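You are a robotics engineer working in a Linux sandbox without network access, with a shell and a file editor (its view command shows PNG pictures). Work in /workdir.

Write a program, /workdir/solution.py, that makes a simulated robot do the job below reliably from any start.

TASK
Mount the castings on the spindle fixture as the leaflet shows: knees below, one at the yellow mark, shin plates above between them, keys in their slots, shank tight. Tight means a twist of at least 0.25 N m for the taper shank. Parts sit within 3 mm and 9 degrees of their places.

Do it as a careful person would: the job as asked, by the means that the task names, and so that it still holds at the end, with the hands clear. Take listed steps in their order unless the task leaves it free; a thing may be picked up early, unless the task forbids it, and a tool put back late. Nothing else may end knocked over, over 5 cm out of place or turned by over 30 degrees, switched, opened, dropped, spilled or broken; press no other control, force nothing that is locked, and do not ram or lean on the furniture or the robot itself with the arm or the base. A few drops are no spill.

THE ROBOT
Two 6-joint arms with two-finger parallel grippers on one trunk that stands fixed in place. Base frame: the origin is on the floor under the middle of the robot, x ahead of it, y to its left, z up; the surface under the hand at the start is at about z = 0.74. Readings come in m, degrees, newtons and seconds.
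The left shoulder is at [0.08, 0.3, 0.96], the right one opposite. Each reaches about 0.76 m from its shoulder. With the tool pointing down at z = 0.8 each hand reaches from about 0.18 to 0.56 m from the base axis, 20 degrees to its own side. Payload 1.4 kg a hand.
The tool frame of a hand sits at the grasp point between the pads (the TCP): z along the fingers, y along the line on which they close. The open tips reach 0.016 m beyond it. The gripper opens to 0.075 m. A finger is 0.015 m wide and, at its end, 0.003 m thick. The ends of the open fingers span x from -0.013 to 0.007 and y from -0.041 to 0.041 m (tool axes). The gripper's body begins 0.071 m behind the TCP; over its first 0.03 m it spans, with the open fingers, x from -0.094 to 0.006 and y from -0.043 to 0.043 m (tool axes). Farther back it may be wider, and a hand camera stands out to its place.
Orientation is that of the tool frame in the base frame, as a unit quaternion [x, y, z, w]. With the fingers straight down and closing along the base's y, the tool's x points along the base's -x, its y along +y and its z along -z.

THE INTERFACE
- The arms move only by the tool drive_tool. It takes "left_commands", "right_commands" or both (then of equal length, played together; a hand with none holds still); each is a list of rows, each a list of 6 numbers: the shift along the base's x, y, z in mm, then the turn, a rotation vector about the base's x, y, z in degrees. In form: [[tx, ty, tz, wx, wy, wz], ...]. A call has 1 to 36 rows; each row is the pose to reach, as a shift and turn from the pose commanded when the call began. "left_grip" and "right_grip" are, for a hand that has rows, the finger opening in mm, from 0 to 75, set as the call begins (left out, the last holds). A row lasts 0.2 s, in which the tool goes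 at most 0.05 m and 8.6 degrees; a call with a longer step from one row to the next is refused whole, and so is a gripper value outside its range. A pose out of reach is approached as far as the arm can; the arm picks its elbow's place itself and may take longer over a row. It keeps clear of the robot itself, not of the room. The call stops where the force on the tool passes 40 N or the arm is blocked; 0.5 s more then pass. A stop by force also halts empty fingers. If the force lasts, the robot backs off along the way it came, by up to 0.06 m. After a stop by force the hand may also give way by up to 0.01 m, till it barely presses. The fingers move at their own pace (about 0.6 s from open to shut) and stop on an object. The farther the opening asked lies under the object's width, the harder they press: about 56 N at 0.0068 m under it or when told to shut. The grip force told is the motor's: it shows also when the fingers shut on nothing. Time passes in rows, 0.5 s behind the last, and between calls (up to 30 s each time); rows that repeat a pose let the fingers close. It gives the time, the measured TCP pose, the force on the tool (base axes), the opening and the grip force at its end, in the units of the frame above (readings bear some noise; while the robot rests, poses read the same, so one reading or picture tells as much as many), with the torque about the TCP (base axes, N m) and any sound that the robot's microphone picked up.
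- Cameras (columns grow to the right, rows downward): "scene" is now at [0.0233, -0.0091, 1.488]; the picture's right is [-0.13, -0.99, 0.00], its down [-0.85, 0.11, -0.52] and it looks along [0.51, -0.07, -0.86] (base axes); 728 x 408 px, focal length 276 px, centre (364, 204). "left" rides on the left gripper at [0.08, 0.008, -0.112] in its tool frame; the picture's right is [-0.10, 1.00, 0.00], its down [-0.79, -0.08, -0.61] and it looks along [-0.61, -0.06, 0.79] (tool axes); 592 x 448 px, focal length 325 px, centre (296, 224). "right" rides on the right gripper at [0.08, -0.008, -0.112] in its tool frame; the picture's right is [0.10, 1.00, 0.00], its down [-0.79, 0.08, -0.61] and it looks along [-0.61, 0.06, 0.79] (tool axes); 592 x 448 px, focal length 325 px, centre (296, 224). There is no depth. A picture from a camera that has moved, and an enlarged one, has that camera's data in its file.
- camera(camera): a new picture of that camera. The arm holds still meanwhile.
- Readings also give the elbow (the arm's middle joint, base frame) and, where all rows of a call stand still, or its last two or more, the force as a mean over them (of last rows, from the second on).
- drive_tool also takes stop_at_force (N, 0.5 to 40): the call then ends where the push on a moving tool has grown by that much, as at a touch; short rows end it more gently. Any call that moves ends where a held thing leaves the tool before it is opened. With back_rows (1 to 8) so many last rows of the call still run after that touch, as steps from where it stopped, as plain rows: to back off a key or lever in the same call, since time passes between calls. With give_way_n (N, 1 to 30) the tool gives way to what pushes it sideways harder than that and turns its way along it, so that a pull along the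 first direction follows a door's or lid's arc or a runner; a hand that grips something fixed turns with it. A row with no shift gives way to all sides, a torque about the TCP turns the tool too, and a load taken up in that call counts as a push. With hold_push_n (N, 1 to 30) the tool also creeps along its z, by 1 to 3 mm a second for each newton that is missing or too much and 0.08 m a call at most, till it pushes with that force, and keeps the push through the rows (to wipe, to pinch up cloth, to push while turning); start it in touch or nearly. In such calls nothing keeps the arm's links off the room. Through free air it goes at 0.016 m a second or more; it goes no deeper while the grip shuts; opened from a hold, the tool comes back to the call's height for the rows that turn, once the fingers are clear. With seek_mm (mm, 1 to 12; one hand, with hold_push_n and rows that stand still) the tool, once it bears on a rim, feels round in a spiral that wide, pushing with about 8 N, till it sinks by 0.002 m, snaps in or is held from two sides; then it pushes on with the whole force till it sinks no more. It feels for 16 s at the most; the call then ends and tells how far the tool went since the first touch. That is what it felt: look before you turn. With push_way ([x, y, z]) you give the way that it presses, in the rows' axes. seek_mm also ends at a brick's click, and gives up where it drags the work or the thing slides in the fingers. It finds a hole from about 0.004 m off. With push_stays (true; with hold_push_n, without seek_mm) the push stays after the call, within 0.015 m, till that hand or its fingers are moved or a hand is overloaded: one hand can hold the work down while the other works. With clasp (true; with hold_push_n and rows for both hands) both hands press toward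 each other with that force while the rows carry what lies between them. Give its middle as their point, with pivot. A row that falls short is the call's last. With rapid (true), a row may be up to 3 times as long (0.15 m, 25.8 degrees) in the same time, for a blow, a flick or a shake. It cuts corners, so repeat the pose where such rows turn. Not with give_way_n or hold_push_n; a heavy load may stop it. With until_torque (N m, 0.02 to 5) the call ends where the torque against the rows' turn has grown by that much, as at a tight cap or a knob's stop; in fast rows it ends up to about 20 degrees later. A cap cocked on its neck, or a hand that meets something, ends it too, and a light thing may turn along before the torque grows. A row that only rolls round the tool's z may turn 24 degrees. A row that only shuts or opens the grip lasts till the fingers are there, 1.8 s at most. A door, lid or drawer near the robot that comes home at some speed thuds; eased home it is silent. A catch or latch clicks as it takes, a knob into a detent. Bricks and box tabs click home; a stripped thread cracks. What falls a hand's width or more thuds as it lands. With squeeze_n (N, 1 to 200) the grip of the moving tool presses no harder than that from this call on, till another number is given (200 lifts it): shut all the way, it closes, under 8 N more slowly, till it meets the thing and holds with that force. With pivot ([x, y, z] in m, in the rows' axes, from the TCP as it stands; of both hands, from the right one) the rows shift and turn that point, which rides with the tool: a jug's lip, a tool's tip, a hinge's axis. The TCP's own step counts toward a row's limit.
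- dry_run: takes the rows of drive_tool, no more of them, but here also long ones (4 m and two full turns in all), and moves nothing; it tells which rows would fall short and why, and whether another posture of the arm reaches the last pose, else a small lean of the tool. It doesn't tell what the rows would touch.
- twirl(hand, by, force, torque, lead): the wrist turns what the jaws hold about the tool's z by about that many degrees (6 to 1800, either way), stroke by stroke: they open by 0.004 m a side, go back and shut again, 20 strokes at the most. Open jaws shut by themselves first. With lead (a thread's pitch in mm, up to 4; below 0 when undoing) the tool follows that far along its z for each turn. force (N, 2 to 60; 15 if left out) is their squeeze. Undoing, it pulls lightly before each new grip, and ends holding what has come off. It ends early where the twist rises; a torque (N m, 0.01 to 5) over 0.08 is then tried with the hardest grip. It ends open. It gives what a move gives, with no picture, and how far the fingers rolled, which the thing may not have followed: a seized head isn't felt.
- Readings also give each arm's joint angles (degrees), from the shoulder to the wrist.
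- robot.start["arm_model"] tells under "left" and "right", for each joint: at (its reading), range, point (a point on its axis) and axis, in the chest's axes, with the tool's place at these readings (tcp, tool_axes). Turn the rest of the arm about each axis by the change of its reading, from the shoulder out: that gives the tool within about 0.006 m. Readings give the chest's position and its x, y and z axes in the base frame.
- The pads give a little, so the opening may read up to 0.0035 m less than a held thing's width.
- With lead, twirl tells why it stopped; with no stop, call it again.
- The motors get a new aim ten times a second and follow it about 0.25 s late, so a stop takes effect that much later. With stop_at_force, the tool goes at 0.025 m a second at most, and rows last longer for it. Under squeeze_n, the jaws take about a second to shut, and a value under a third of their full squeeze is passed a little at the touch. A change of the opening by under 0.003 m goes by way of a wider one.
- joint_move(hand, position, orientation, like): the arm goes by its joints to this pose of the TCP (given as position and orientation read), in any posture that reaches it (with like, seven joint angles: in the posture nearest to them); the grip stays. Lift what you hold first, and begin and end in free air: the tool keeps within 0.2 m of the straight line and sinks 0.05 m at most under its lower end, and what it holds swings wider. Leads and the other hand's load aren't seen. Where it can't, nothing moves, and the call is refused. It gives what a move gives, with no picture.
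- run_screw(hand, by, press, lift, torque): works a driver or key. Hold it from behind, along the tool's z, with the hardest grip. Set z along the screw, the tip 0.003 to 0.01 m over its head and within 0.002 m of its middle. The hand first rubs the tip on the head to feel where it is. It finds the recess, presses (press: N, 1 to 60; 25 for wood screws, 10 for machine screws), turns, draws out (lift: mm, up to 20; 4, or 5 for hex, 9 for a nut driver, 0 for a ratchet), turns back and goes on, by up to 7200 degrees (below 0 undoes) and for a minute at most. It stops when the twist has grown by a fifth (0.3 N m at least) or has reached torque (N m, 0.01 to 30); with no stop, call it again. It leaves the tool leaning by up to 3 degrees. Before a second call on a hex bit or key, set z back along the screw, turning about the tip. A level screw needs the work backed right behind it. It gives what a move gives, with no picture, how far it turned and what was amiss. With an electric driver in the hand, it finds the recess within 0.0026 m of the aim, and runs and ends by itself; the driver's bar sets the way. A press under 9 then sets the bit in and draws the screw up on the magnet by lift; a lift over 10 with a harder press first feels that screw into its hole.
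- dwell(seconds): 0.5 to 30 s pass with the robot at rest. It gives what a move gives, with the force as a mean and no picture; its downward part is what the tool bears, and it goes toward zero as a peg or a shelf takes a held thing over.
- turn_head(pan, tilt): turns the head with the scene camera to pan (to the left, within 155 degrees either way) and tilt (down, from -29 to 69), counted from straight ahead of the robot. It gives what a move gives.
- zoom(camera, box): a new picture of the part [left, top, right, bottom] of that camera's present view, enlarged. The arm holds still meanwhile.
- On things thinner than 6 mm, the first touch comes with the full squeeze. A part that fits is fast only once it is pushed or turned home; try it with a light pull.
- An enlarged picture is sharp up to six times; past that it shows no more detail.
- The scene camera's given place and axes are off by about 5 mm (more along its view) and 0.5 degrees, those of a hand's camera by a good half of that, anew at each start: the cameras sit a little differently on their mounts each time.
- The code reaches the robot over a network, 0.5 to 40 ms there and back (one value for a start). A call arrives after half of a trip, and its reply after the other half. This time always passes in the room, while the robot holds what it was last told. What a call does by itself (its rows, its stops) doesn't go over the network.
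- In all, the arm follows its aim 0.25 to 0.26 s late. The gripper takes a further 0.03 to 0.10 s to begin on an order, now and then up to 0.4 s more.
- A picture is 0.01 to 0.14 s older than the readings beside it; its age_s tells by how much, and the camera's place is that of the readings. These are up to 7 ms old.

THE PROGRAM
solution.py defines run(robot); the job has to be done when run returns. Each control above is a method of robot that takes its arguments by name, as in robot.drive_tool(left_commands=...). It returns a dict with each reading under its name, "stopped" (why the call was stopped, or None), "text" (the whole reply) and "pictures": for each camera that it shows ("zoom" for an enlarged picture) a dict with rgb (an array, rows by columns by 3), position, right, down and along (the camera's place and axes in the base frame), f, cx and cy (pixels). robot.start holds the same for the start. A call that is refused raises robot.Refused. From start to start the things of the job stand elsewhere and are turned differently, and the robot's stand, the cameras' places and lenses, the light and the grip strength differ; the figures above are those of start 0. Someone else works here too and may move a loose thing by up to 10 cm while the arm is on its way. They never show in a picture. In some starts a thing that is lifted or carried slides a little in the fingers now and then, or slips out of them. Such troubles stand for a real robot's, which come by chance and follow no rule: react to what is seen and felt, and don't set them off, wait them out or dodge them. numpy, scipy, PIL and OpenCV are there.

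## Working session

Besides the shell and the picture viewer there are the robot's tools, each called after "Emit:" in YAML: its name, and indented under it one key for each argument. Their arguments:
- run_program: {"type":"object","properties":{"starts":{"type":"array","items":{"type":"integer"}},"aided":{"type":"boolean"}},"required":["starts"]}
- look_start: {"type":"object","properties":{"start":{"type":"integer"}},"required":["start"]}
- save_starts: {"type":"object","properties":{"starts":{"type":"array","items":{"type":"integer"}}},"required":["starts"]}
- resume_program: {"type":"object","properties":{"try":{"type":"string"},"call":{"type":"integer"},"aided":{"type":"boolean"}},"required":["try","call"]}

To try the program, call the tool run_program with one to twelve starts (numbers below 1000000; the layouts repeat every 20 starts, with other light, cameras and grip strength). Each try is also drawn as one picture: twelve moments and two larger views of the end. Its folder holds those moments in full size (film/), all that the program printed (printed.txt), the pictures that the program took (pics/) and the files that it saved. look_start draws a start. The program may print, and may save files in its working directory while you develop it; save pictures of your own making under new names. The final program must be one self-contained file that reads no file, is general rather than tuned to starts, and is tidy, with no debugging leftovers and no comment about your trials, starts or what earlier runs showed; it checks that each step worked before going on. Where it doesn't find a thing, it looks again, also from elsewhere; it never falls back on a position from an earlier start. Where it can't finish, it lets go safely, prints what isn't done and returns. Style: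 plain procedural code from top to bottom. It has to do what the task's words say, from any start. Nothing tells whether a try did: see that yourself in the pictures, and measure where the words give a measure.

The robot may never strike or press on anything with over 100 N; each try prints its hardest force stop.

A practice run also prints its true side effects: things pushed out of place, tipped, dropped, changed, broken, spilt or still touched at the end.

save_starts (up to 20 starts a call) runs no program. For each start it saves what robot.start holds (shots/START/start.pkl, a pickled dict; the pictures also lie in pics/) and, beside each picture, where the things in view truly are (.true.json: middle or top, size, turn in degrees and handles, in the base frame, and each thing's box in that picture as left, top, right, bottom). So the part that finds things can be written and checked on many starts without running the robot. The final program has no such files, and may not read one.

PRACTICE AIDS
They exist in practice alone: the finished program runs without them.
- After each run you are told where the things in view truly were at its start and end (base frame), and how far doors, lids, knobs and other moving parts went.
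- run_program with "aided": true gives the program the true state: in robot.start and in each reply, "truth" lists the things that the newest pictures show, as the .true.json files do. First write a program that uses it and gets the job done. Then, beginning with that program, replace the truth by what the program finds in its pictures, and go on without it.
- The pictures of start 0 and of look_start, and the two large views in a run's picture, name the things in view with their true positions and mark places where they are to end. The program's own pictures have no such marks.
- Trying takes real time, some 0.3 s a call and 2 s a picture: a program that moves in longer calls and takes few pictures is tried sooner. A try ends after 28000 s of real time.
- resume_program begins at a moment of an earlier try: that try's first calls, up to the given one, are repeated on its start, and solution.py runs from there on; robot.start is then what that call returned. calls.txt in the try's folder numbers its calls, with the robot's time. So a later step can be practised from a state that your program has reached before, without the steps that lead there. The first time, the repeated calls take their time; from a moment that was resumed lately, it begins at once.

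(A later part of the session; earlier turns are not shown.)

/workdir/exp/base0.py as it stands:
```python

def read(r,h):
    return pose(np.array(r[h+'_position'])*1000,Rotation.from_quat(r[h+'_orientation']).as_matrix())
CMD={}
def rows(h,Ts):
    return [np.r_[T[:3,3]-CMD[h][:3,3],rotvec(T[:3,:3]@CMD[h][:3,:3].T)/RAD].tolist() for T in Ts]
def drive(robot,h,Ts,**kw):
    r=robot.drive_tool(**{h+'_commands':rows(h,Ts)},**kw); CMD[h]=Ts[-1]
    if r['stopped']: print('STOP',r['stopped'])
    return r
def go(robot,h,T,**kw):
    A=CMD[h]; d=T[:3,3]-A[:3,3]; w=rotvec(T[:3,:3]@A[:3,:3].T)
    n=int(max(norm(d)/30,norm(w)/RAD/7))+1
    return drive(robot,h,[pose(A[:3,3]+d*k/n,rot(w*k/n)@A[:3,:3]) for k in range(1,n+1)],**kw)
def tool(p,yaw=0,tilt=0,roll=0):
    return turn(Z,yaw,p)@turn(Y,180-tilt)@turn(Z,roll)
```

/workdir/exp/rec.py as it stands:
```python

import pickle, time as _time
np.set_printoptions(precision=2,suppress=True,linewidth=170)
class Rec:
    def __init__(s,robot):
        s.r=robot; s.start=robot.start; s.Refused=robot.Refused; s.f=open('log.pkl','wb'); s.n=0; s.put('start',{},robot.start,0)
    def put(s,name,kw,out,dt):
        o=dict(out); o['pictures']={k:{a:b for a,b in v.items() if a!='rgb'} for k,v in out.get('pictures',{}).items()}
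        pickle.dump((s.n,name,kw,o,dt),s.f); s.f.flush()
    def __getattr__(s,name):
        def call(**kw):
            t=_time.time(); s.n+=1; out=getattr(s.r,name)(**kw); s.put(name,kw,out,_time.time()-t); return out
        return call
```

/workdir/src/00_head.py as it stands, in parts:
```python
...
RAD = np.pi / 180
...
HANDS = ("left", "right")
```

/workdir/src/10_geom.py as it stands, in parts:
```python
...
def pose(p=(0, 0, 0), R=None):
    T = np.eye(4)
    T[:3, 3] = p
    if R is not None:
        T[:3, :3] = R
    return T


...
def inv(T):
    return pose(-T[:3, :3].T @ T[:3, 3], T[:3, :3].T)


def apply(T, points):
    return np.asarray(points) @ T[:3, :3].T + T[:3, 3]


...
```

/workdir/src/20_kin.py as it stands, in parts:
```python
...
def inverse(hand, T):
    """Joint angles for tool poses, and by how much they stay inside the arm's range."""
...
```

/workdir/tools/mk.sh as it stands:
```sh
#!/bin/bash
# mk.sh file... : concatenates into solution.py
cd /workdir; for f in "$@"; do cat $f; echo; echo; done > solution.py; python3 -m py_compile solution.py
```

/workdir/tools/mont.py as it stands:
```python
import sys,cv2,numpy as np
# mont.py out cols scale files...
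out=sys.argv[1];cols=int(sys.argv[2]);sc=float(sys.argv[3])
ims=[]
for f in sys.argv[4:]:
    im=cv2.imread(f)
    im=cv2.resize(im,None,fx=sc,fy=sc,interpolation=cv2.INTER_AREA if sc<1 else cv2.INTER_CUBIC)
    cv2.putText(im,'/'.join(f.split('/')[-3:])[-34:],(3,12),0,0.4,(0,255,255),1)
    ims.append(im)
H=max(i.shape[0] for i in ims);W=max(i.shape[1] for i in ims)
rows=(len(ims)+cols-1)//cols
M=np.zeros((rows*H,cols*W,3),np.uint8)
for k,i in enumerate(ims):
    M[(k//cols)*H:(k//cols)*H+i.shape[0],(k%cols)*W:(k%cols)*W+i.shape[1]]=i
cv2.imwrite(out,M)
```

Emit:
run_program:
  starts: [17]
  aided: true

```text
start 17: the program ran to its end; ended at 68 s after 73 calls; force stops 0; side effects: none; picture: runs/003_start17/film.png
truly, at the start (base frame, m): star deck middle [0.466, -0.274, 0.752], turned 108.0 degrees; socket bush middle [0.331, 0.119, 0.757], turned -111.0 degrees; small knee casting middle [0.548, 0.263, 0.781], turned -97.0 degrees; socket bush middle [0.386, 0.132, 0.757], turned 103.0 degrees; small knee casting middle [0.551, 0.178, 0.781], turned -89.0 degrees; socket bush middle [0.552, -0.037, 0.757], turned -26.0 degrees; small knee casting middle [0.554, 0.093, 0.781], turned -81.0 degrees; star deck middle [0.53, -0.535, 0.752], turned 52.0 degrees; socket bush middle [0.356, 0.317, 0.757], turned -159.0 degrees; small shin plate middle [0.468, 0.26, 0.77], turned -97.0 degrees; socket bush middle [0.47, 0.017, 0.757], turned 77.0 degrees; small shin plate middle [0.471, 0.175, 0.77], turned -89.0 degrees; socket bush middle [0.303, 0.359, 0.757], turned -44.0 degrees; small shin plate middle [0.474, 0.09, 0.77], turned -81.0 degrees; spacer tube middle [0.314, -0.185, 0.772], turned 127.0 degrees; collar middle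 [0.301, -0.307, 0.751], turned -14.0 degrees
truly, at the end (base frame, m): star deck middle [0.466, -0.274, 0.752], turned 108.0 degrees; socket bush middle [0.331, 0.119, 0.757], turned -111.0 degrees; small knee casting middle [0.548, 0.263, 0.781], turned -97.0 degrees; socket bush middle [0.386, 0.132, 0.757], turned 103.0 degrees; small knee casting middle [0.551, 0.178, 0.781], turned -89.0 degrees; socket bush middle [0.552, -0.037, 0.757], turned -26.0 degrees; small knee casting middle [0.554, 0.093, 0.781], turned -81.0 degrees; star deck middle [0.53, -0.535, 0.752], turned 52.0 degrees; socket bush middle [0.356, 0.317, 0.757], turned -159.0 degrees; small shin plate middle [0.468, 0.26, 0.77], turned -97.0 degrees; socket bush middle [0.47, 0.017, 0.757], turned 77.0 degrees; small shin plate middle [0.471, 0.175, 0.77], turned -89.0 degrees; socket bush middle [0.303, 0.359, 0.757], turned -44.0 degrees; small shin plate middle [0.474, 0.09, 0.77], turned -81.0 degrees; spacer tube middle [0.314, -0.185, 0.772], turned 127.0 degrees; collar middle [0.301, -0.307, 0.751], turned -14.0 degrees
0.137, 0.025], 'yaw': 52.0, 'tilt': 0, 'foot_top_z': [0.74, 0.765]}, {'name': 'socket bush', 'centre': [0.356, 0.317, 0.757], 'size': [0.024, 0.019, 0.034], 'yaw': -159.0, 'tilt': 0, 'foot_top_z': [0.74, 0.774]}, {'name': 'small shin plate', 'centre': [0.468, 0.26, 0.77], 'size': [0.059, 0.037, 0.044], 'yaw': -97.0, 'tilt': 0, 'foot_top_z': [0.748, 0.792]}, {'name': 'socket bush', 'centre': [0.47, 0.017, 0.757], 'size': [0.024, 0.019, 0.034], 'yaw': 77.0, 'tilt': 0, 'foot_top_z': [0.74, 0.774]}, {'name': 'small shin plate', 'centre': [0.471, 0.175, 0.77], 'size': [0.059, 0.037, 0.044], 'yaw': -89.0, 'tilt': 0, 'foot_top_z': [0.748, 0.792]}, {'name': 'socket bush',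 'centre': [0.303, 0.359, 0.757], 'size': [0.024, 0.019, 0.034], 'yaw': -44.0, 'tilt': 0, 'foot_top_z': [0.74, 0.774]}, {'name': 'small shin plate', 'centre': [0.474, 0.09, 0.77], 'size': [0.059, 0.037, 0.044], 'yaw': -81.0, 'tilt': 0, 'foot_top_z': [0.748, 0.792]}, {'name': 'spacer tube', 'centre': [0.314, -0.185, 0.772], 'size': [0.028, 0.028, 0.065], 'yaw': 127.0, 'tilt': 0, 'foot_top_z': [0.74, 0.805]}, {'name': 'collar', 'centre': [0.301, -0.307, 0.751], 'size': [0.042, 0.042, 0.022], 'yaw': -14.0, 'tilt': 0, 'foot_top_z': [0.74, 0.762]}], 'pictures': {'zoom': {'position': array([ 0.46, -0.2 ,  1.06]), 'right': array([-0.34,  0.94, -0.05]), 'down': array([0.34, 0.17, 0.93]), 'along': array([ 0.88,  0.3 , -0.37]), 'f': 633.2, 'cx': 15.5, 'cy': 241.5, 'age_s': 0.035, 'rgb': array([[[130, 131, 128],
        [109, 110, 108],
        [ 76,  77,  76],
        ...,
        [ 92,  96, 102],
        [ 92,  97, 102],
        [ 91,  97, 102]],

       [[202, 205, 202],
        [194, 197, 194],
        [161, 163, 160],
        ...,
        [ 94,  98, 103],
        [ 93,  98, 102],
        [ 93,  98, 102]],

       [[209, 212, 208],
        [208, 211, 207],
        [205, 208, 204],
        ...,
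        [ 94,  99, 103],
        [ 94,  99, 103],
        [ 94,  98, 102]],

       ...,

       [[ 84,  90,  94],
        [ 84,  91,  94],
        [ 84,  90,  93],
        ...,
        [ 78,  84,  87],
        [ 78,  85,  87],
        [ 77,  84,  87]],

       [[ 84,  90,  93],
        [ 84,  90,  94],
        [ 83,  89,  93],
        ...,
        [ 78,  85,  88],
        [ 78,  85,  87],
        [ 76,  84,  86]],

       [[ 85,  91,  95],
        [ 84,  89,  93],
        [ 85,  91,  94],
        ...,
        [ 77,  84,  87],
        [ 78,  85,  87],
        [ 78,  86,  88]]], shape=(448, 592, 3), dtype=uint8)}}}
```

```bash
cd /workdir; ls runs/002_start17 runs/002_start17/pics | head -40; head -c 13000 runs/002_start17/printed.txt
```

```text
ls: cannot access 'runs/002_start17': No such file or directory
ls: cannot access 'runs/002_start17/pics': No such file or directory
head: cannot open 'runs/002_start17/printed.txt' for reading: No such file or directory
```

```bash
cd /workdir; R=runs/003_start17; ls $R $R/pics | head -30|tr '\n' ' '; grep -v -e '^left_' -e '^chest' -e '^head' $R/printed.txt | cut -c1-300 | head -105; python3 - <<'E'
import pickle
f=open('/workdir/runs/003_start17/log.pkl','rb')
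o=[]
try:
    while 1:
        n,name,kw,r,dt=pickle.load(f);o.append(f'{name[:2]}{dt:.2f}')
except EOFError: print(' '.join(o))
E
```

```text
runs/003_start17: calls.txt film film.png log.pkl pics printed.txt solution.py  runs/003_start17/pics: 000_left.json 000_left.png 000_right.json 000_right.png 000_scene.json 000_scene.png 080_right.json 080_right.png 081_zoom.json 081_zoom.png 082_zoom.json 082_zoom.png 083_zoom.json 083_zoom.png time_s: 0.7
right_position: [0.3971, -0.302, 0.8823]
right_orientation: [0.0, 1.0, -0.002, -0.002]
right_contact_force: [0.9, -0.3, -0.3]
right_mean force: [-0.04, -0.03, 0.29]
right_moment: [-0.02, 0.03, 0.0]
right_grip_width: 0.0752
right_grasp_force: 0.0
right_joint angles: [-0.3, 27.3, 0.0, 93.2, 59.9, 90.2, -0.2]
right_elbow: [0.2005, -0.2989, 1.1915]
right joints allow a turn about the tool's z of: [120.0, -120.0]
[0.3971, -0.302, 0.8823] []
[0.3971, -0.302, 0.8823] []
right hand would fall short: row 1 (row 1: joint 4 at its end (1 is at the shoulder); short by 0.277 m and 0.0 degrees; no clear posture reaches the last pose from here)
time_s: 3.7
right_position: [0.3999, -0.2006, 0.9467]
right_orientation: [-0.128, 0.984, 0.018, 0.123]
right_contact_force: [6.6, -0.2, 0.6]
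right_moment: [0.02, 0.08, 0.11]
right_grip_width: 0.0752
right_grasp_force: 0.0
right_joint angles: [16.2, 14.6, 0.0, 94.9, 56.3, 90.1, 1.3]
right_elbow: [0.1432, -0.2756, 1.2187]
right joints allow a turn about the tool's z of: [120.0, -120.0]
4.4 [ 402. -200.  950.] [ 402.  -200.7  948.8] [-0.25  0.31 -0.15  0.2  -0.32 -0.03] [-1.3, -0.9, -0.9]
5.1 [ 404. -200.  950.] [ 403.9 -200.7  950.5] [-0.23 -0.07 -0.03  0.1  -0.25  0.08] [-2.1, 0.2, -0.7]
5.8 [ 406. -200.  950.] [ 406.  -199.5  949.6] [-0.05  0.05  0.03 -0.07 -0.2   0.25] [-1.9, -1.2, 0.4]
6.5 [ 408. -200.  950.] [ 408.5 -199.5  949.8] [-0.07  0.15 -0.14  0.01 -0.21  0.23] [-2.8, -0.7, -0.6]
7.2 [ 410. -200.  950.] [ 410.4 -199.4  950.3] [-0.05  0.02 -0.08 -0.04 -0.17  0.36] [-2.3, -0.4, -0.8]
7.9 [ 412. -200.  950.] [ 411.7 -199.4  950.9] [-0.02 -0.14 -0.01  0.05 -0.16  0.39] [-2.1, 0.1, -0.4]
8.6 [ 410. -200.  950.] [ 411.5 -199.1  950.9] [-0.04  0.26 -0.53  0.17 -0.19  0.26] [0.3, 0.7, 1.5]
9.3 [ 408. -200.  950.] [ 409.9 -199.8  949.4] [-0.19  0.64 -0.71  0.3  -0.27  0.12] [4.7, 1.2, 1.6]
10.0 [ 406. -200.  950.] [ 407.3 -200.   949.3] [-0.21  0.62 -0.66  0.4  -0.29  0.12] [2.7, 0.1, 1.1]
10.7 [ 404. -200.  950.] [ 403.5 -200.2  947.6] [-0.16  0.37  0.04  0.06 -0.31  0.06] [1.9, 0.1, 1.4]
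11.4 [ 402. -200.  950.] [ 401.9 -200.4  948.2] [-0.21  0.43 -0.17  0.21 -0.33  0.01] [3.7, 0.3, 2.3]
12.1 [ 400. -200.  950.] [ 399.4 -200.1  948.5] [-0.14  0.33 -0.11  0.25 -0.31  0.07] [2.6, 0.3, 1.5]
12.8 [ 398. -200.  950.] [ 398.2 -200.5  948.8] [-0.24  0.37 -0.21  0.2  -0.32 -0.02] [4.6, 1.0, -0.2]
13.5 [ 396. -200.  950.] [ 396.8 -201.   949.3] [-0.34  0.45 -0.43  0.34 -0.35 -0.12] [4.0, 1.1, 1.3]
14.2 [ 394. -200.  950.] [ 394.2 -199.9  949.2] [-0.14  0.39 -0.33  0.3  -0.3   0.07] [7.3, 1.0, 2.0]
14.9 [ 392. -200.  950.] [ 392.  -200.5  949.2] [-0.24  0.42 -0.36  0.42 -0.34 -0.02] [2.2, -0.3, 1.3]
15.7 [ 394. -200.  950.] [ 392.1 -200.6  949.1] [-0.16  0.02  0.15  0.3  -0.32  0.05] [-0.7, -0.4, -1.5]
16.4 [ 396. -200.  950.] [ 394.3 -200.1  950.4] [-0.08 -0.16  0.08  0.31 -0.26  0.12] [-2.3, -0.4, -0.8]
17.1 [ 398. -200.  950.] [ 397.  -199.2  949.8] [ 0.03  0.06 -0.05  0.22 -0.23  0.23] [-5.9, -2.5, -2.5]
17.8 [ 400. -200.  950.] [ 400.  -198.8  950. ] [ 0.06  0.19 -0.24  0.18 -0.21  0.25] [-1.2, 0.7, -0.5]
18.5 [ 400. -198.  950.] [ 399.7 -197.7  949.9] [-0.07  0.07 -0.07  0.12 -0.24  0.13] [-0.7, 0.4, 0.1]
19.2 [ 400. -196.  950.] [ 399.4 -196.   950.5] [-0.09 -0.13  0.05  0.09 -0.23  0.1 ] [-2.2, -1.4, -0.5]
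19.9 [ 400. -194.  950.] [ 399.6 -194.2  951.5] [-0.12 -0.22 -0.05  0.17 -0.22  0.07] [-2.0, -1.7, -1.0]
20.6 [ 400. -192.  950.] [ 400.1 -192.3  950.9] [-0.17 -0.01 -0.19  0.21 -0.25  0.02] [-1.6, -1.6, -1.2]
21.3 [ 400. -190.  950.] [ 399.5 -190.4  950.7] [-0.16 -0.14  0.02  0.12 -0.25  0.04] [-6.5, -3.3, -2.6]
22.2 [ 400. -188.  950.] [ 399.5 -188.5  951.4] [-0.1  -0.25 -0.    0.16 -0.11 -0.04] [5.4, 0.9, 2.0]
22.9 [ 400. -190.  950.] [ 399.8 -188.7  951.2] [ 0.16 -0.06 -0.2   0.17 -0.05  0.21] [-0.5, -0.9, -0.8]
23.6 [ 400. -192.  950.] [ 400.2 -189.9  951.1] [ 0.31  0.1  -0.37  0.21  0.12  0.46] [0.1, 0.9, 0.6]
24.3 [ 400. -194.  950.] [ 400.1 -191.6  950.3] [ 0.37  0.11 -0.21  0.03  0.12  0.4 ] [0.5, 0.7, 0.4]
25.0 [ 400. -196.  950.] [ 399.9 -194.4  949.7] [ 0.29  0.25 -0.26  0.19  0.17  0.32] [0.8, 1.6, 0.6]
25.7 [ 400. -198.  950.] [ 400.3 -196.4  949.4] [ 0.32  0.36 -0.33  0.17  0.31  0.44] [1.4, 0.6, 0.7]
26.4 [ 400. -200.  950.] [ 400.9 -198.6  949.3] [ 0.32  0.49 -0.47  0.19  0.42  0.43] [1.8, 1.2, 0.2]
27.1 [ 400. -202.  950.] [ 400.3 -200.9  949.3] [ 0.29  0.44 -0.42  0.3   0.4   0.4 ] [1.5, 0.6, 0.2]
27.9 [ 400. -204.  950.] [ 401.2 -203.4  949.1] [ 0.23  0.62 -0.59  0.31  0.49  0.33] [1.7, 1.3, 1.3]
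28.6 [ 400. -206.  950.] [ 400.1 -205.1  949.1] [ 0.32  0.52 -0.48  0.42  0.5   0.43] [1.4, 1.3, -0.1]
29.3 [ 400. -208.  950.] [ 400.2 -207.6  948.5] [ 0.24  0.52 -0.34  0.28  0.49  0.35] [1.4, 1.2, -0.2]
30.0 [ 400. -206.  950.] [ 399.7 -206.2  948.4] [ 0.17  0.48 -0.27  0.36  0.42  0.05] [0.9, -0.2, 0.0]
30.7 [ 400. -204.  950.] [ 399.6 -205.8  947.9] [-0.07  0.37 -0.03  0.22  0.36 -0.18] [0.4, 0.1, -0.1]
31.4 [ 400. -202.  950.] [ 399.4 -204.4  947.9] [-0.16  0.29  0.07  0.2   0.33 -0.27] [1.8, -0.9, 1.0]
32.1 [ 400. -200.  950.] [ 398.7 -202.5  947.9] [-0.19  0.02  0.42 -0.01  0.23 -0.28] [-0.9, -0.4, -0.9]
32.8 [ 400. -200.  952.] [ 399.3 -202.4  949.5] [-0.2   0.05  0.48 -0.21  0.25 -0.18] [-4.1, -1.7, -3.2]
33.5 [ 400. -200.  954.] [ 400.2 -200.9  952.8] [-0.05  0.19  0.02 -0.02  0.18 -0.14] [-0.7, -0.3, -0.7]
34.2 [ 400. -200.  956.] [ 399.9 -200.9  954.2] [-0.04  0.24  0.09 -0.02  0.17 -0.13] [-2.2, -0.7, -3.4]
34.9 [ 400. -200.  958.] [ 399.7 -201.   955.3] [-0.05  0.2   0.34 -0.23  0.17 -0.13] [-0.2, -0.5, -0.6]
35.6 [ 400. -200.  960.] [ 399.5 -201.1  956.3] [-0.06  0.26  0.48 -0.32  0.15 -0.15] [0.5, -1.0, -1.7]
36.3 [ 400. -200.  962.] [ 399.  -201.   958.1] [ 0.02  0.28  0.49 -0.23  0.26 -0.08] [-0.6, -1.0, -0.6]
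37.0 [ 400. -200.  960.] [ 399.1 -200.9  958. ] [ 0.04  0.19  0.19  0.06  0.28 -0.06] [1.1, 0.7, 0.4]
37.7 [ 400. -200.  958.] [ 399.3 -199.9  956.6] [ 0.13  0.27 -0.05  0.2   0.19  0.04] [1.3, 0.2, 1.1]
38.4 [ 400. -200.  956.] [ 398.9 -200.4  954.8] [ 0.07  0.15  0.05  0.22  0.18 -0.01] [1.3, 0.5, 0.9]
39.1 [ 400. -200.  954.] [ 399.4 -200.1  954.4] [ 0.11  0.15 -0.3   0.46  0.21  0.01] [1.1, -0.1, 1.1]
39.9 [ 400. -200.  952.] [ 400.7 -200.   953.5] [ 0.08  0.09 -0.46  0.33  0.27  0.09] [0.7, 0.2, -0.1]
40.6 [ 400. -200.  950.] [ 399.8 -199.9  950.8] [ 0.14  0.03 -0.22  0.28  0.25  0.04] [1.0, 0.4, 0.9]
41.3 [ 400. -200.  948.] [ 399.9 -201.   948.6] [-0.05 -0.02 -0.12  0.22  0.23  0.08] [2.5, 0.7, 0.9]
42.0 [ 400. -200.  946.] [ 399.9 -200.1  946. ] [ 0.1  -0.05  0.07 -0.05  0.27  0.11] [2.4, 0.4, 1.6]
42.7 [ 400. -200.  944.] [ 400.1 -200.2  944.6] [ 0.09 -0.14  0.05 -0.05  0.29  0.1 ] [1.4, -0.5, 0.9]
43.4 [ 400. -200.  942.] [ 399.5 -200.8  942.4] [ 0.   -0.09  0.01  0.16  0.23  0.02] [0.6, 0.8, 1.0]
44.1 [ 400. -200.  944.] [ 399.1 -200.1  942.6] [ 0.14 -0.08  0.42 -0.25  0.25  0.04] [0.2, 0.0, 0.6]
44.8 [ 400. -200.  946.] [ 398.3 -200.4  943.5] [ 0.1  -0.04  0.6  -0.25  0.22  0.12] [-1.9, -1.3, -0.7]
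45.5 [ 400. -200.  948.] [ 397.9 -200.2  944.5] [ 0.15  0.02  0.75 -0.34  0.2   0.06] [-0.6, -0.2, -0.5]
46.2 [ 400. -200.  950.] [ 398.5 -200.2  947.6] [ 0.13  0.01  0.52 -0.22  0.22  0.14] [-0.8, 0.2, -1.2]
48.7 [0.3986, -0.2003, 0.9477] [0.2, -0.9, -1.4]
55.2 [0.3987, -0.2002, 0.9479] [-0.3, -0.2, -1.4]
65.7 [0.399, -0.2001, 0.9479] [-0.8, -0.1, -0.5]
taken
{'stopped': None, 'text': '1.95 times; it has an f, cx and cy of its own', '1.95 times; it has an f, cx and cy of its own': '', 'truth': [{'name': 'star deck', 'centre': [0.466, -0.274, 0.752], 'size': [0.159, 0.137, 0.025], 'yaw': 108.0, 'tilt': 0, 'foot_top_z': [0.74, 0.765]}, {'name': 'socket bus
        [109, 110, 108],
        [ 76,  77,  76],
        ...,
        [ 92,  96, 102],
        [ 92,  97, 102],
        [ 91,  97, 102]],

       [[202, 205, 202],
        [194, 197, 194],
        [161, 163, 160],
        ...,
        [ 94,  98, 103],
        [ 93,  98, 102],
        [ 93,  98, 102]],

       [[209, 212, 208],
st0.00 dr0.55 dr0.44 dr0.51 dr0.21 dr1.14 dr0.53 dr0.52 dr1.14 dr0.57 dr0.60 dr0.44 dr0.41 dr0.52 dr0.52 dr0.55 dr1.05 dr0.52 dr0.47 dr0.43 dr0.48 dr0.61 dr0.52 dr0.53 dr0.98 dr0.49 dr0.53 dr0.47 dr0.55 dr0.54 dr0.53 dr0.52 dr1.02 dr0.55 dr0.57 dr0.60 dr0.48 dr0.49 dr0.60 dr0.60 dr1.02 dr0.53 dr0.64 dr0.57 dr0.60 dr0.50 dr0.44 dr0.55 dr1.04 dr0.56 dr0.50 dr0.57 dr0.52 dr0.59 dr0.62 dr0.60 dr0.99 dr0.59 dr0.60 dr0.50 dr0.50 dr0.60 dr0.55 dr0.59 dr1.08 dr0.49 dw1.51 dw4.47 dw5.89 dr2.05 ca1.25 zo0.93 zo0.80 zo0.87
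```

```bash
cd /workdir; R=runs/003_start17; python3 tools/mont.py tmp/a.png 2 1 $R/pics/08*.png; tail -8 $R/calls.txt
```

```text
66 48.7 s dwell
67 55.2 s dwell
68 65.7 s dwell
69 67.8 s drive_tool
70 67.8 s camera
71 67.8 s zoom
72 67.9 s zoom
73 67.9 s zoom
```

View /workdir/tmp/a.png

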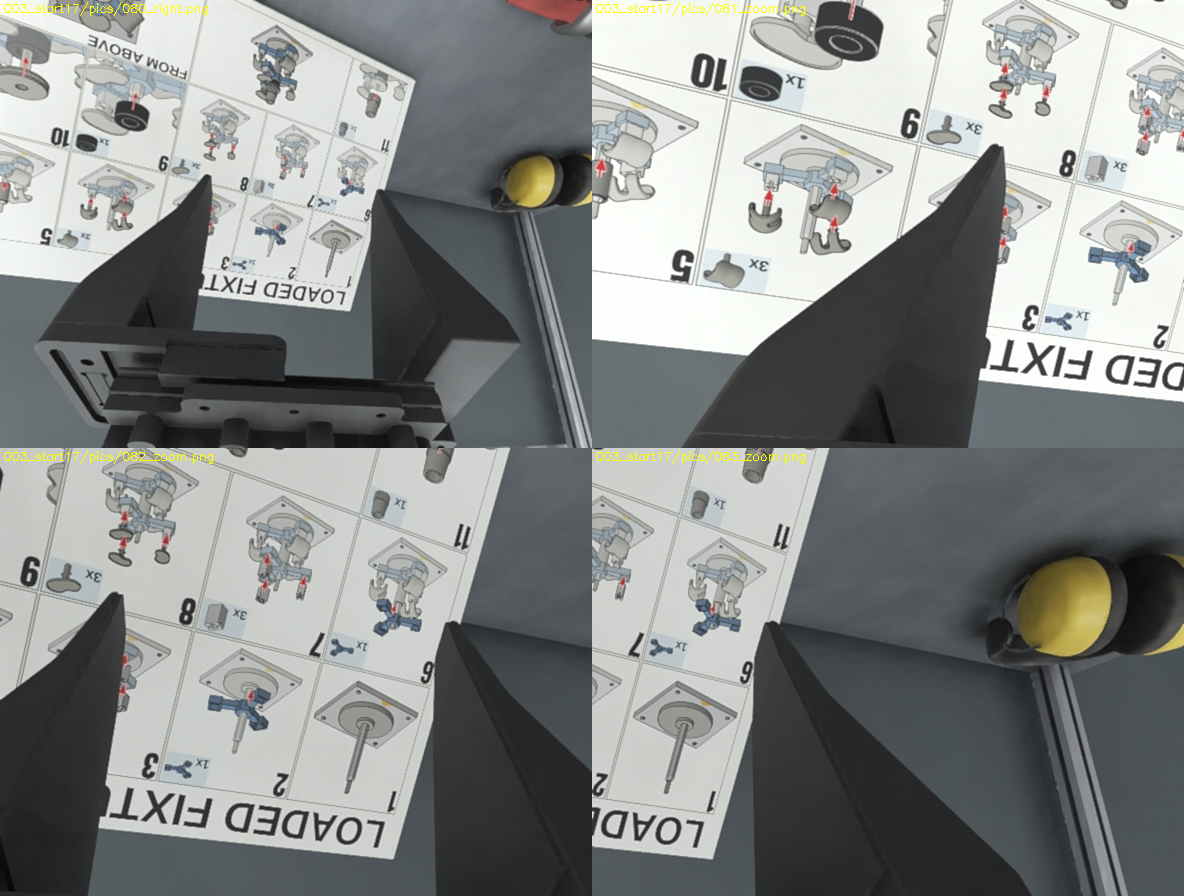

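```bash
cd /workdir; df -h . | tail -1; cat >> exp/base0.py <<'E'
def campose(p):
    return pose(np.array(p['position'])*1000,Rotation.from_matrix(np.array([p['right'],p['down'],p['along']]).T).as_matrix())
def zoom_at(robot,r,h,P,size):
    p=robot.start['pictures'][h]
    C=campose(p) if h=='scene' else read(r,h)@inv(read(robot.start,h))@campose(p)
    c=apply(inv(C),P); u=p['cx']+p['f']*c[0]/c[2]; v=p['cy']+p['f']*c[1]/c[2]; H,W=p['rgb'].shape[:2]
    s=np.clip(p['f']*size/2/c[2],H/12,H/2); w=s*W/H
    u=np.clip(u,w,W-w); v=np.clip(v,s,H-s)
    return robot.zoom(camera=h,box=[u-w,v-s,u+w,v+s])
E
cat > exp/e2.py <<'E'
def run(robot):
    robot=Rec(robot)
    for h in HANDS: CMD[h]=read(robot.start,h)
    h='right'
    r=go(robot,h,tool((450,-250,1000),15,30))
    r=go(robot,h,tool((630,-130,1010),12,35))
    r=robot.camera(camera='right')
    for v in (20,110,200):
        for u in (20,160,300): robot.zoom(camera='right',box=[u,v,u+148,v+112])
    shank=np.array([270,-455,765.]); fl=np.array([385,-428,745.])
    fix=np.array([462,-85,750.])
    views=[('right',tool((480,-200,960),30,40),[(fix+Z*150,80),(fix+Z*30,120)]),
     ('right',tool((440,-170,960),20,0),[(fix+Z*150,80),(fix+Z*10,200)]),
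     ('right',tool((470,-274,830),0,0),[((466,-274,752),150)]),
     ('right',tool((490,-274,850),0,-20),[((466,-274,752),150)]),
     ('right',tool((490,-274,830),0,35),[((466,-274,752),130)]),
     ('right',tool((340,-240,860),0,0),[((314,-185,772),90),((301,-307,751),70)]),
     ('right',tool((330,-430,850),-20,0),[(shank,90),(fl,80)]),
     ('right',tool((340,-450,860),-20,-25),[(shank,90),(fl,80)]),
     ('right',tool((300,-450,850),-20,25),[(shank,90),(fl,80)]),
     ('right',tool((250,-620,1000),-60,20),[]),
     ('left',tool((356,317,810),0,0),[((356,317,757),60)]),
     ('left',tool((366,317,810),0,-25),[((356,317,757),60)]),
     ('left',tool((420,250,840),0,20),[]),
     ('left',tool((420,230,790),-10,45),[((468,260,770),80),((471,175,770),80),((548,263,781),90),((551,178,781),90)]),
     ('left',tool((420,250,860),0,20),[((468,260,770),80),((548,263,781),90)]),
     ('left',tool((510,260,850),0,-20),[((468,260,770),80),((548,263,781),90)]),
     ('left',tool((450,400,860),-30,10),[]),
     ('left',tool((470,350,820),-70,30),[((468,260,770),80),((548,263,781),90)]),
     ('left',tool((450,400,900),-30,10),[]),
     ('left',tool((250,620,1000),60,20),[])]
    for h,T,ps in views:
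        print(h,inverse(h,T)[1]/RAD)
        r=go(robot,h,T)
        for P,s in ps: zoom_at(robot,r,h,P,s)
    robot.camera(camera='scene')
    for P in (fix+Z*60,(510,180,770),(466,-274,750),(320,-400,760),(330,-150,760),(350,200,760)): zoom_at(robot,r,'scene',P,100)
E
tools/mk.sh src/00* src/10* src/20* exp/rec.py exp/base0.py exp/e2.py
```

```text
/dev/vda        252G  1.4G   80G   2% /
```

Emit:
run_program:
  starts: [17]
  aided: true

```text
start 17: the program ran to its end; ended at 39 s after 66 calls; force stops 0; side effects: none; picture: runs/004_start17/film.png
truly, at the start (base frame, m): star deck middle [0.466, -0.274, 0.752], turned 108.0 degrees; socket bush middle [0.331, 0.119, 0.757], turned -111.0 degrees; small knee casting middle [0.548, 0.263, 0.781], turned -97.0 degrees; socket bush middle [0.386, 0.132, 0.757], turned 103.0 degrees; small knee casting middle [0.551, 0.178, 0.781], turned -89.0 degrees; socket bush middle [0.552, -0.037, 0.757], turned -26.0 degrees; small knee casting middle [0.554, 0.093, 0.781], turned -81.0 degrees; star deck middle [0.53, -0.535, 0.752], turned 52.0 degrees; socket bush middle [0.356, 0.317, 0.757], turned -159.0 degrees; small shin plate middle [0.468, 0.26, 0.77], turned -97.0 degrees; socket bush middle [0.47, 0.017, 0.757], turned 77.0 degrees; small shin plate middle [0.471, 0.175, 0.77], turned -89.0 degrees; socket bush middle [0.303, 0.359, 0.757], turned -44.0 degrees; small shin plate middle [0.474, 0.09, 0.77], turned -81.0 degrees; spacer tube middle [0.314, -0.185, 0.772], turned 127.0 degrees; collar middle [0.301, -0.307, 0.751], turned -14.0 degrees
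truly, at the end (base frame, m): star deck middle [0.466, -0.274, 0.752], turned 108.0 degrees; socket bush middle [0.331, 0.119, 0.757], turned -111.0 degrees; small knee casting middle [0.548, 0.263, 0.781], turned -97.0 degrees; socket bush middle [0.386, 0.132, 0.757], turned 103.0 degrees; small knee casting middle [0.551, 0.178, 0.781], turned -89.0 degrees; socket bush middle [0.552, -0.037, 0.757], turned -26.0 degrees; small knee casting middle [0.554, 0.093, 0.781], turned -81.0 degrees; star deck middle [0.53, -0.535, 0.752], turned 52.0 degrees; socket bush middle [0.357, 0.256, 0.757], turned -164.0 degrees; small shin plate middle [0.468, 0.26, 0.77], turned -97.0 degrees; socket bush middle [0.47, 0.017, 0.757], turned 77.0 degrees; small shin plate middle [0.471, 0.175, 0.77], turned -89.0 degrees; socket bush middle [0.303, 0.359, 0.757], turned -44.0 degrees; small shin plate middle [0.474, 0.09, 0.77], turned -81.0 degrees; spacer tube middle [0.314, -0.185, 0.772], turned 127.0 degrees; collar middle [0.301, -0.307, 0.751], turned -14.0 degrees
right 37.453453598761484
right 1.537670216453976
right 22.187047365639717
right -18.900484909625128
right 43.83971539955163
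right 37.71848861620352
right 38.767047046303276
right 4.390260718845679
right 36.37010228140899
right 26.34189728620469
left 42.362008888355675
left 14.572368505852193
left 43.322945680968644
left 29.243242998561307
left 42.17705387634649
left -18.483639427286768
left 29.926811403763352
left 32.92326832046375
left 26.941264057975545
left 26.34189728620469
```

```bash
cd /workdir; ls runs; ls runs/*/pics | tail -48 | grep png | tr '\n' ' '
```

```text
001_start0
003_start17
004_start17
032_zoom.png 034_zoom.png 035_zoom.png 038_zoom.png 039_zoom.png 043_zoom.png 045_zoom.png 048_zoom.png 049_zoom.png 050_zoom.png 051_zoom.png 054_zoom.png 055_zoom.png 057_zoom.png 058_zoom.png 062_zoom.png 063_zoom.png 067_scene.png 068_zoom.png 069_zoom.png 070_zoom.png 071_zoom.png 072_zoom.png 073_zoom.png 
```

```bash
cd /workdir; R=runs/004_start17/pics; ls $R/*.png | xargs -n1 basename | tr '\n' ' '; python3 - <<'E'
import cv2,glob,numpy as np
f=sorted(glob.glob('/workdir/runs/004_start17/pics/*zoom.png'))
ims=[cv2.imread(x) for x in f[:9]]
cv2.imwrite('/workdir/tmp/a.png',np.vstack([np.hstack(ims[i:i+3]) for i in (0,3,6)])[::-1,::-1])
E
python3 tools/mont.py tmp/b.png 3 1 $(ls $R/*zoom.png | sed -n 10,18p); python3 tools/mont.py tmp/c.png 3 1 $(ls $R/*zoom.png | sed -n 19,27p); python3 tools/mont.py tmp/d.png 3 1 $(ls $R/*zoom.png | sed -n 28,36p)
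```

```text
000_left.png 000_right.png 000_scene.png 003_right.png 004_zoom.png 005_zoom.png 006_zoom.png 007_zoom.png 008_zoom.png 009_zoom.png 010_zoom.png 011_zoom.png 012_zoom.png 015_zoom.png 016_zoom.png 018_zoom.png 019_zoom.png 021_zoom.png 023_zoom.png 026_zoom.png 028_zoom.png 029_zoom.png 031_zoom.png 032_zoom.png 034_zoom.png 035_zoom.png 038_zoom.png 039_zoom.png 043_zoom.png 045_zoom.png 048_zoom.png 049_zoom.png 050_zoom.png 051_zoom.png 054_zoom.png 055_zoom.png 057_zoom.png 058_zoom.png 062_zoom.png 063_zoom.png 067_scene.png 068_zoom.png 069_zoom.png 070_zoom.png 071_zoom.png 072_zoom.png 073_zoom.png 
```

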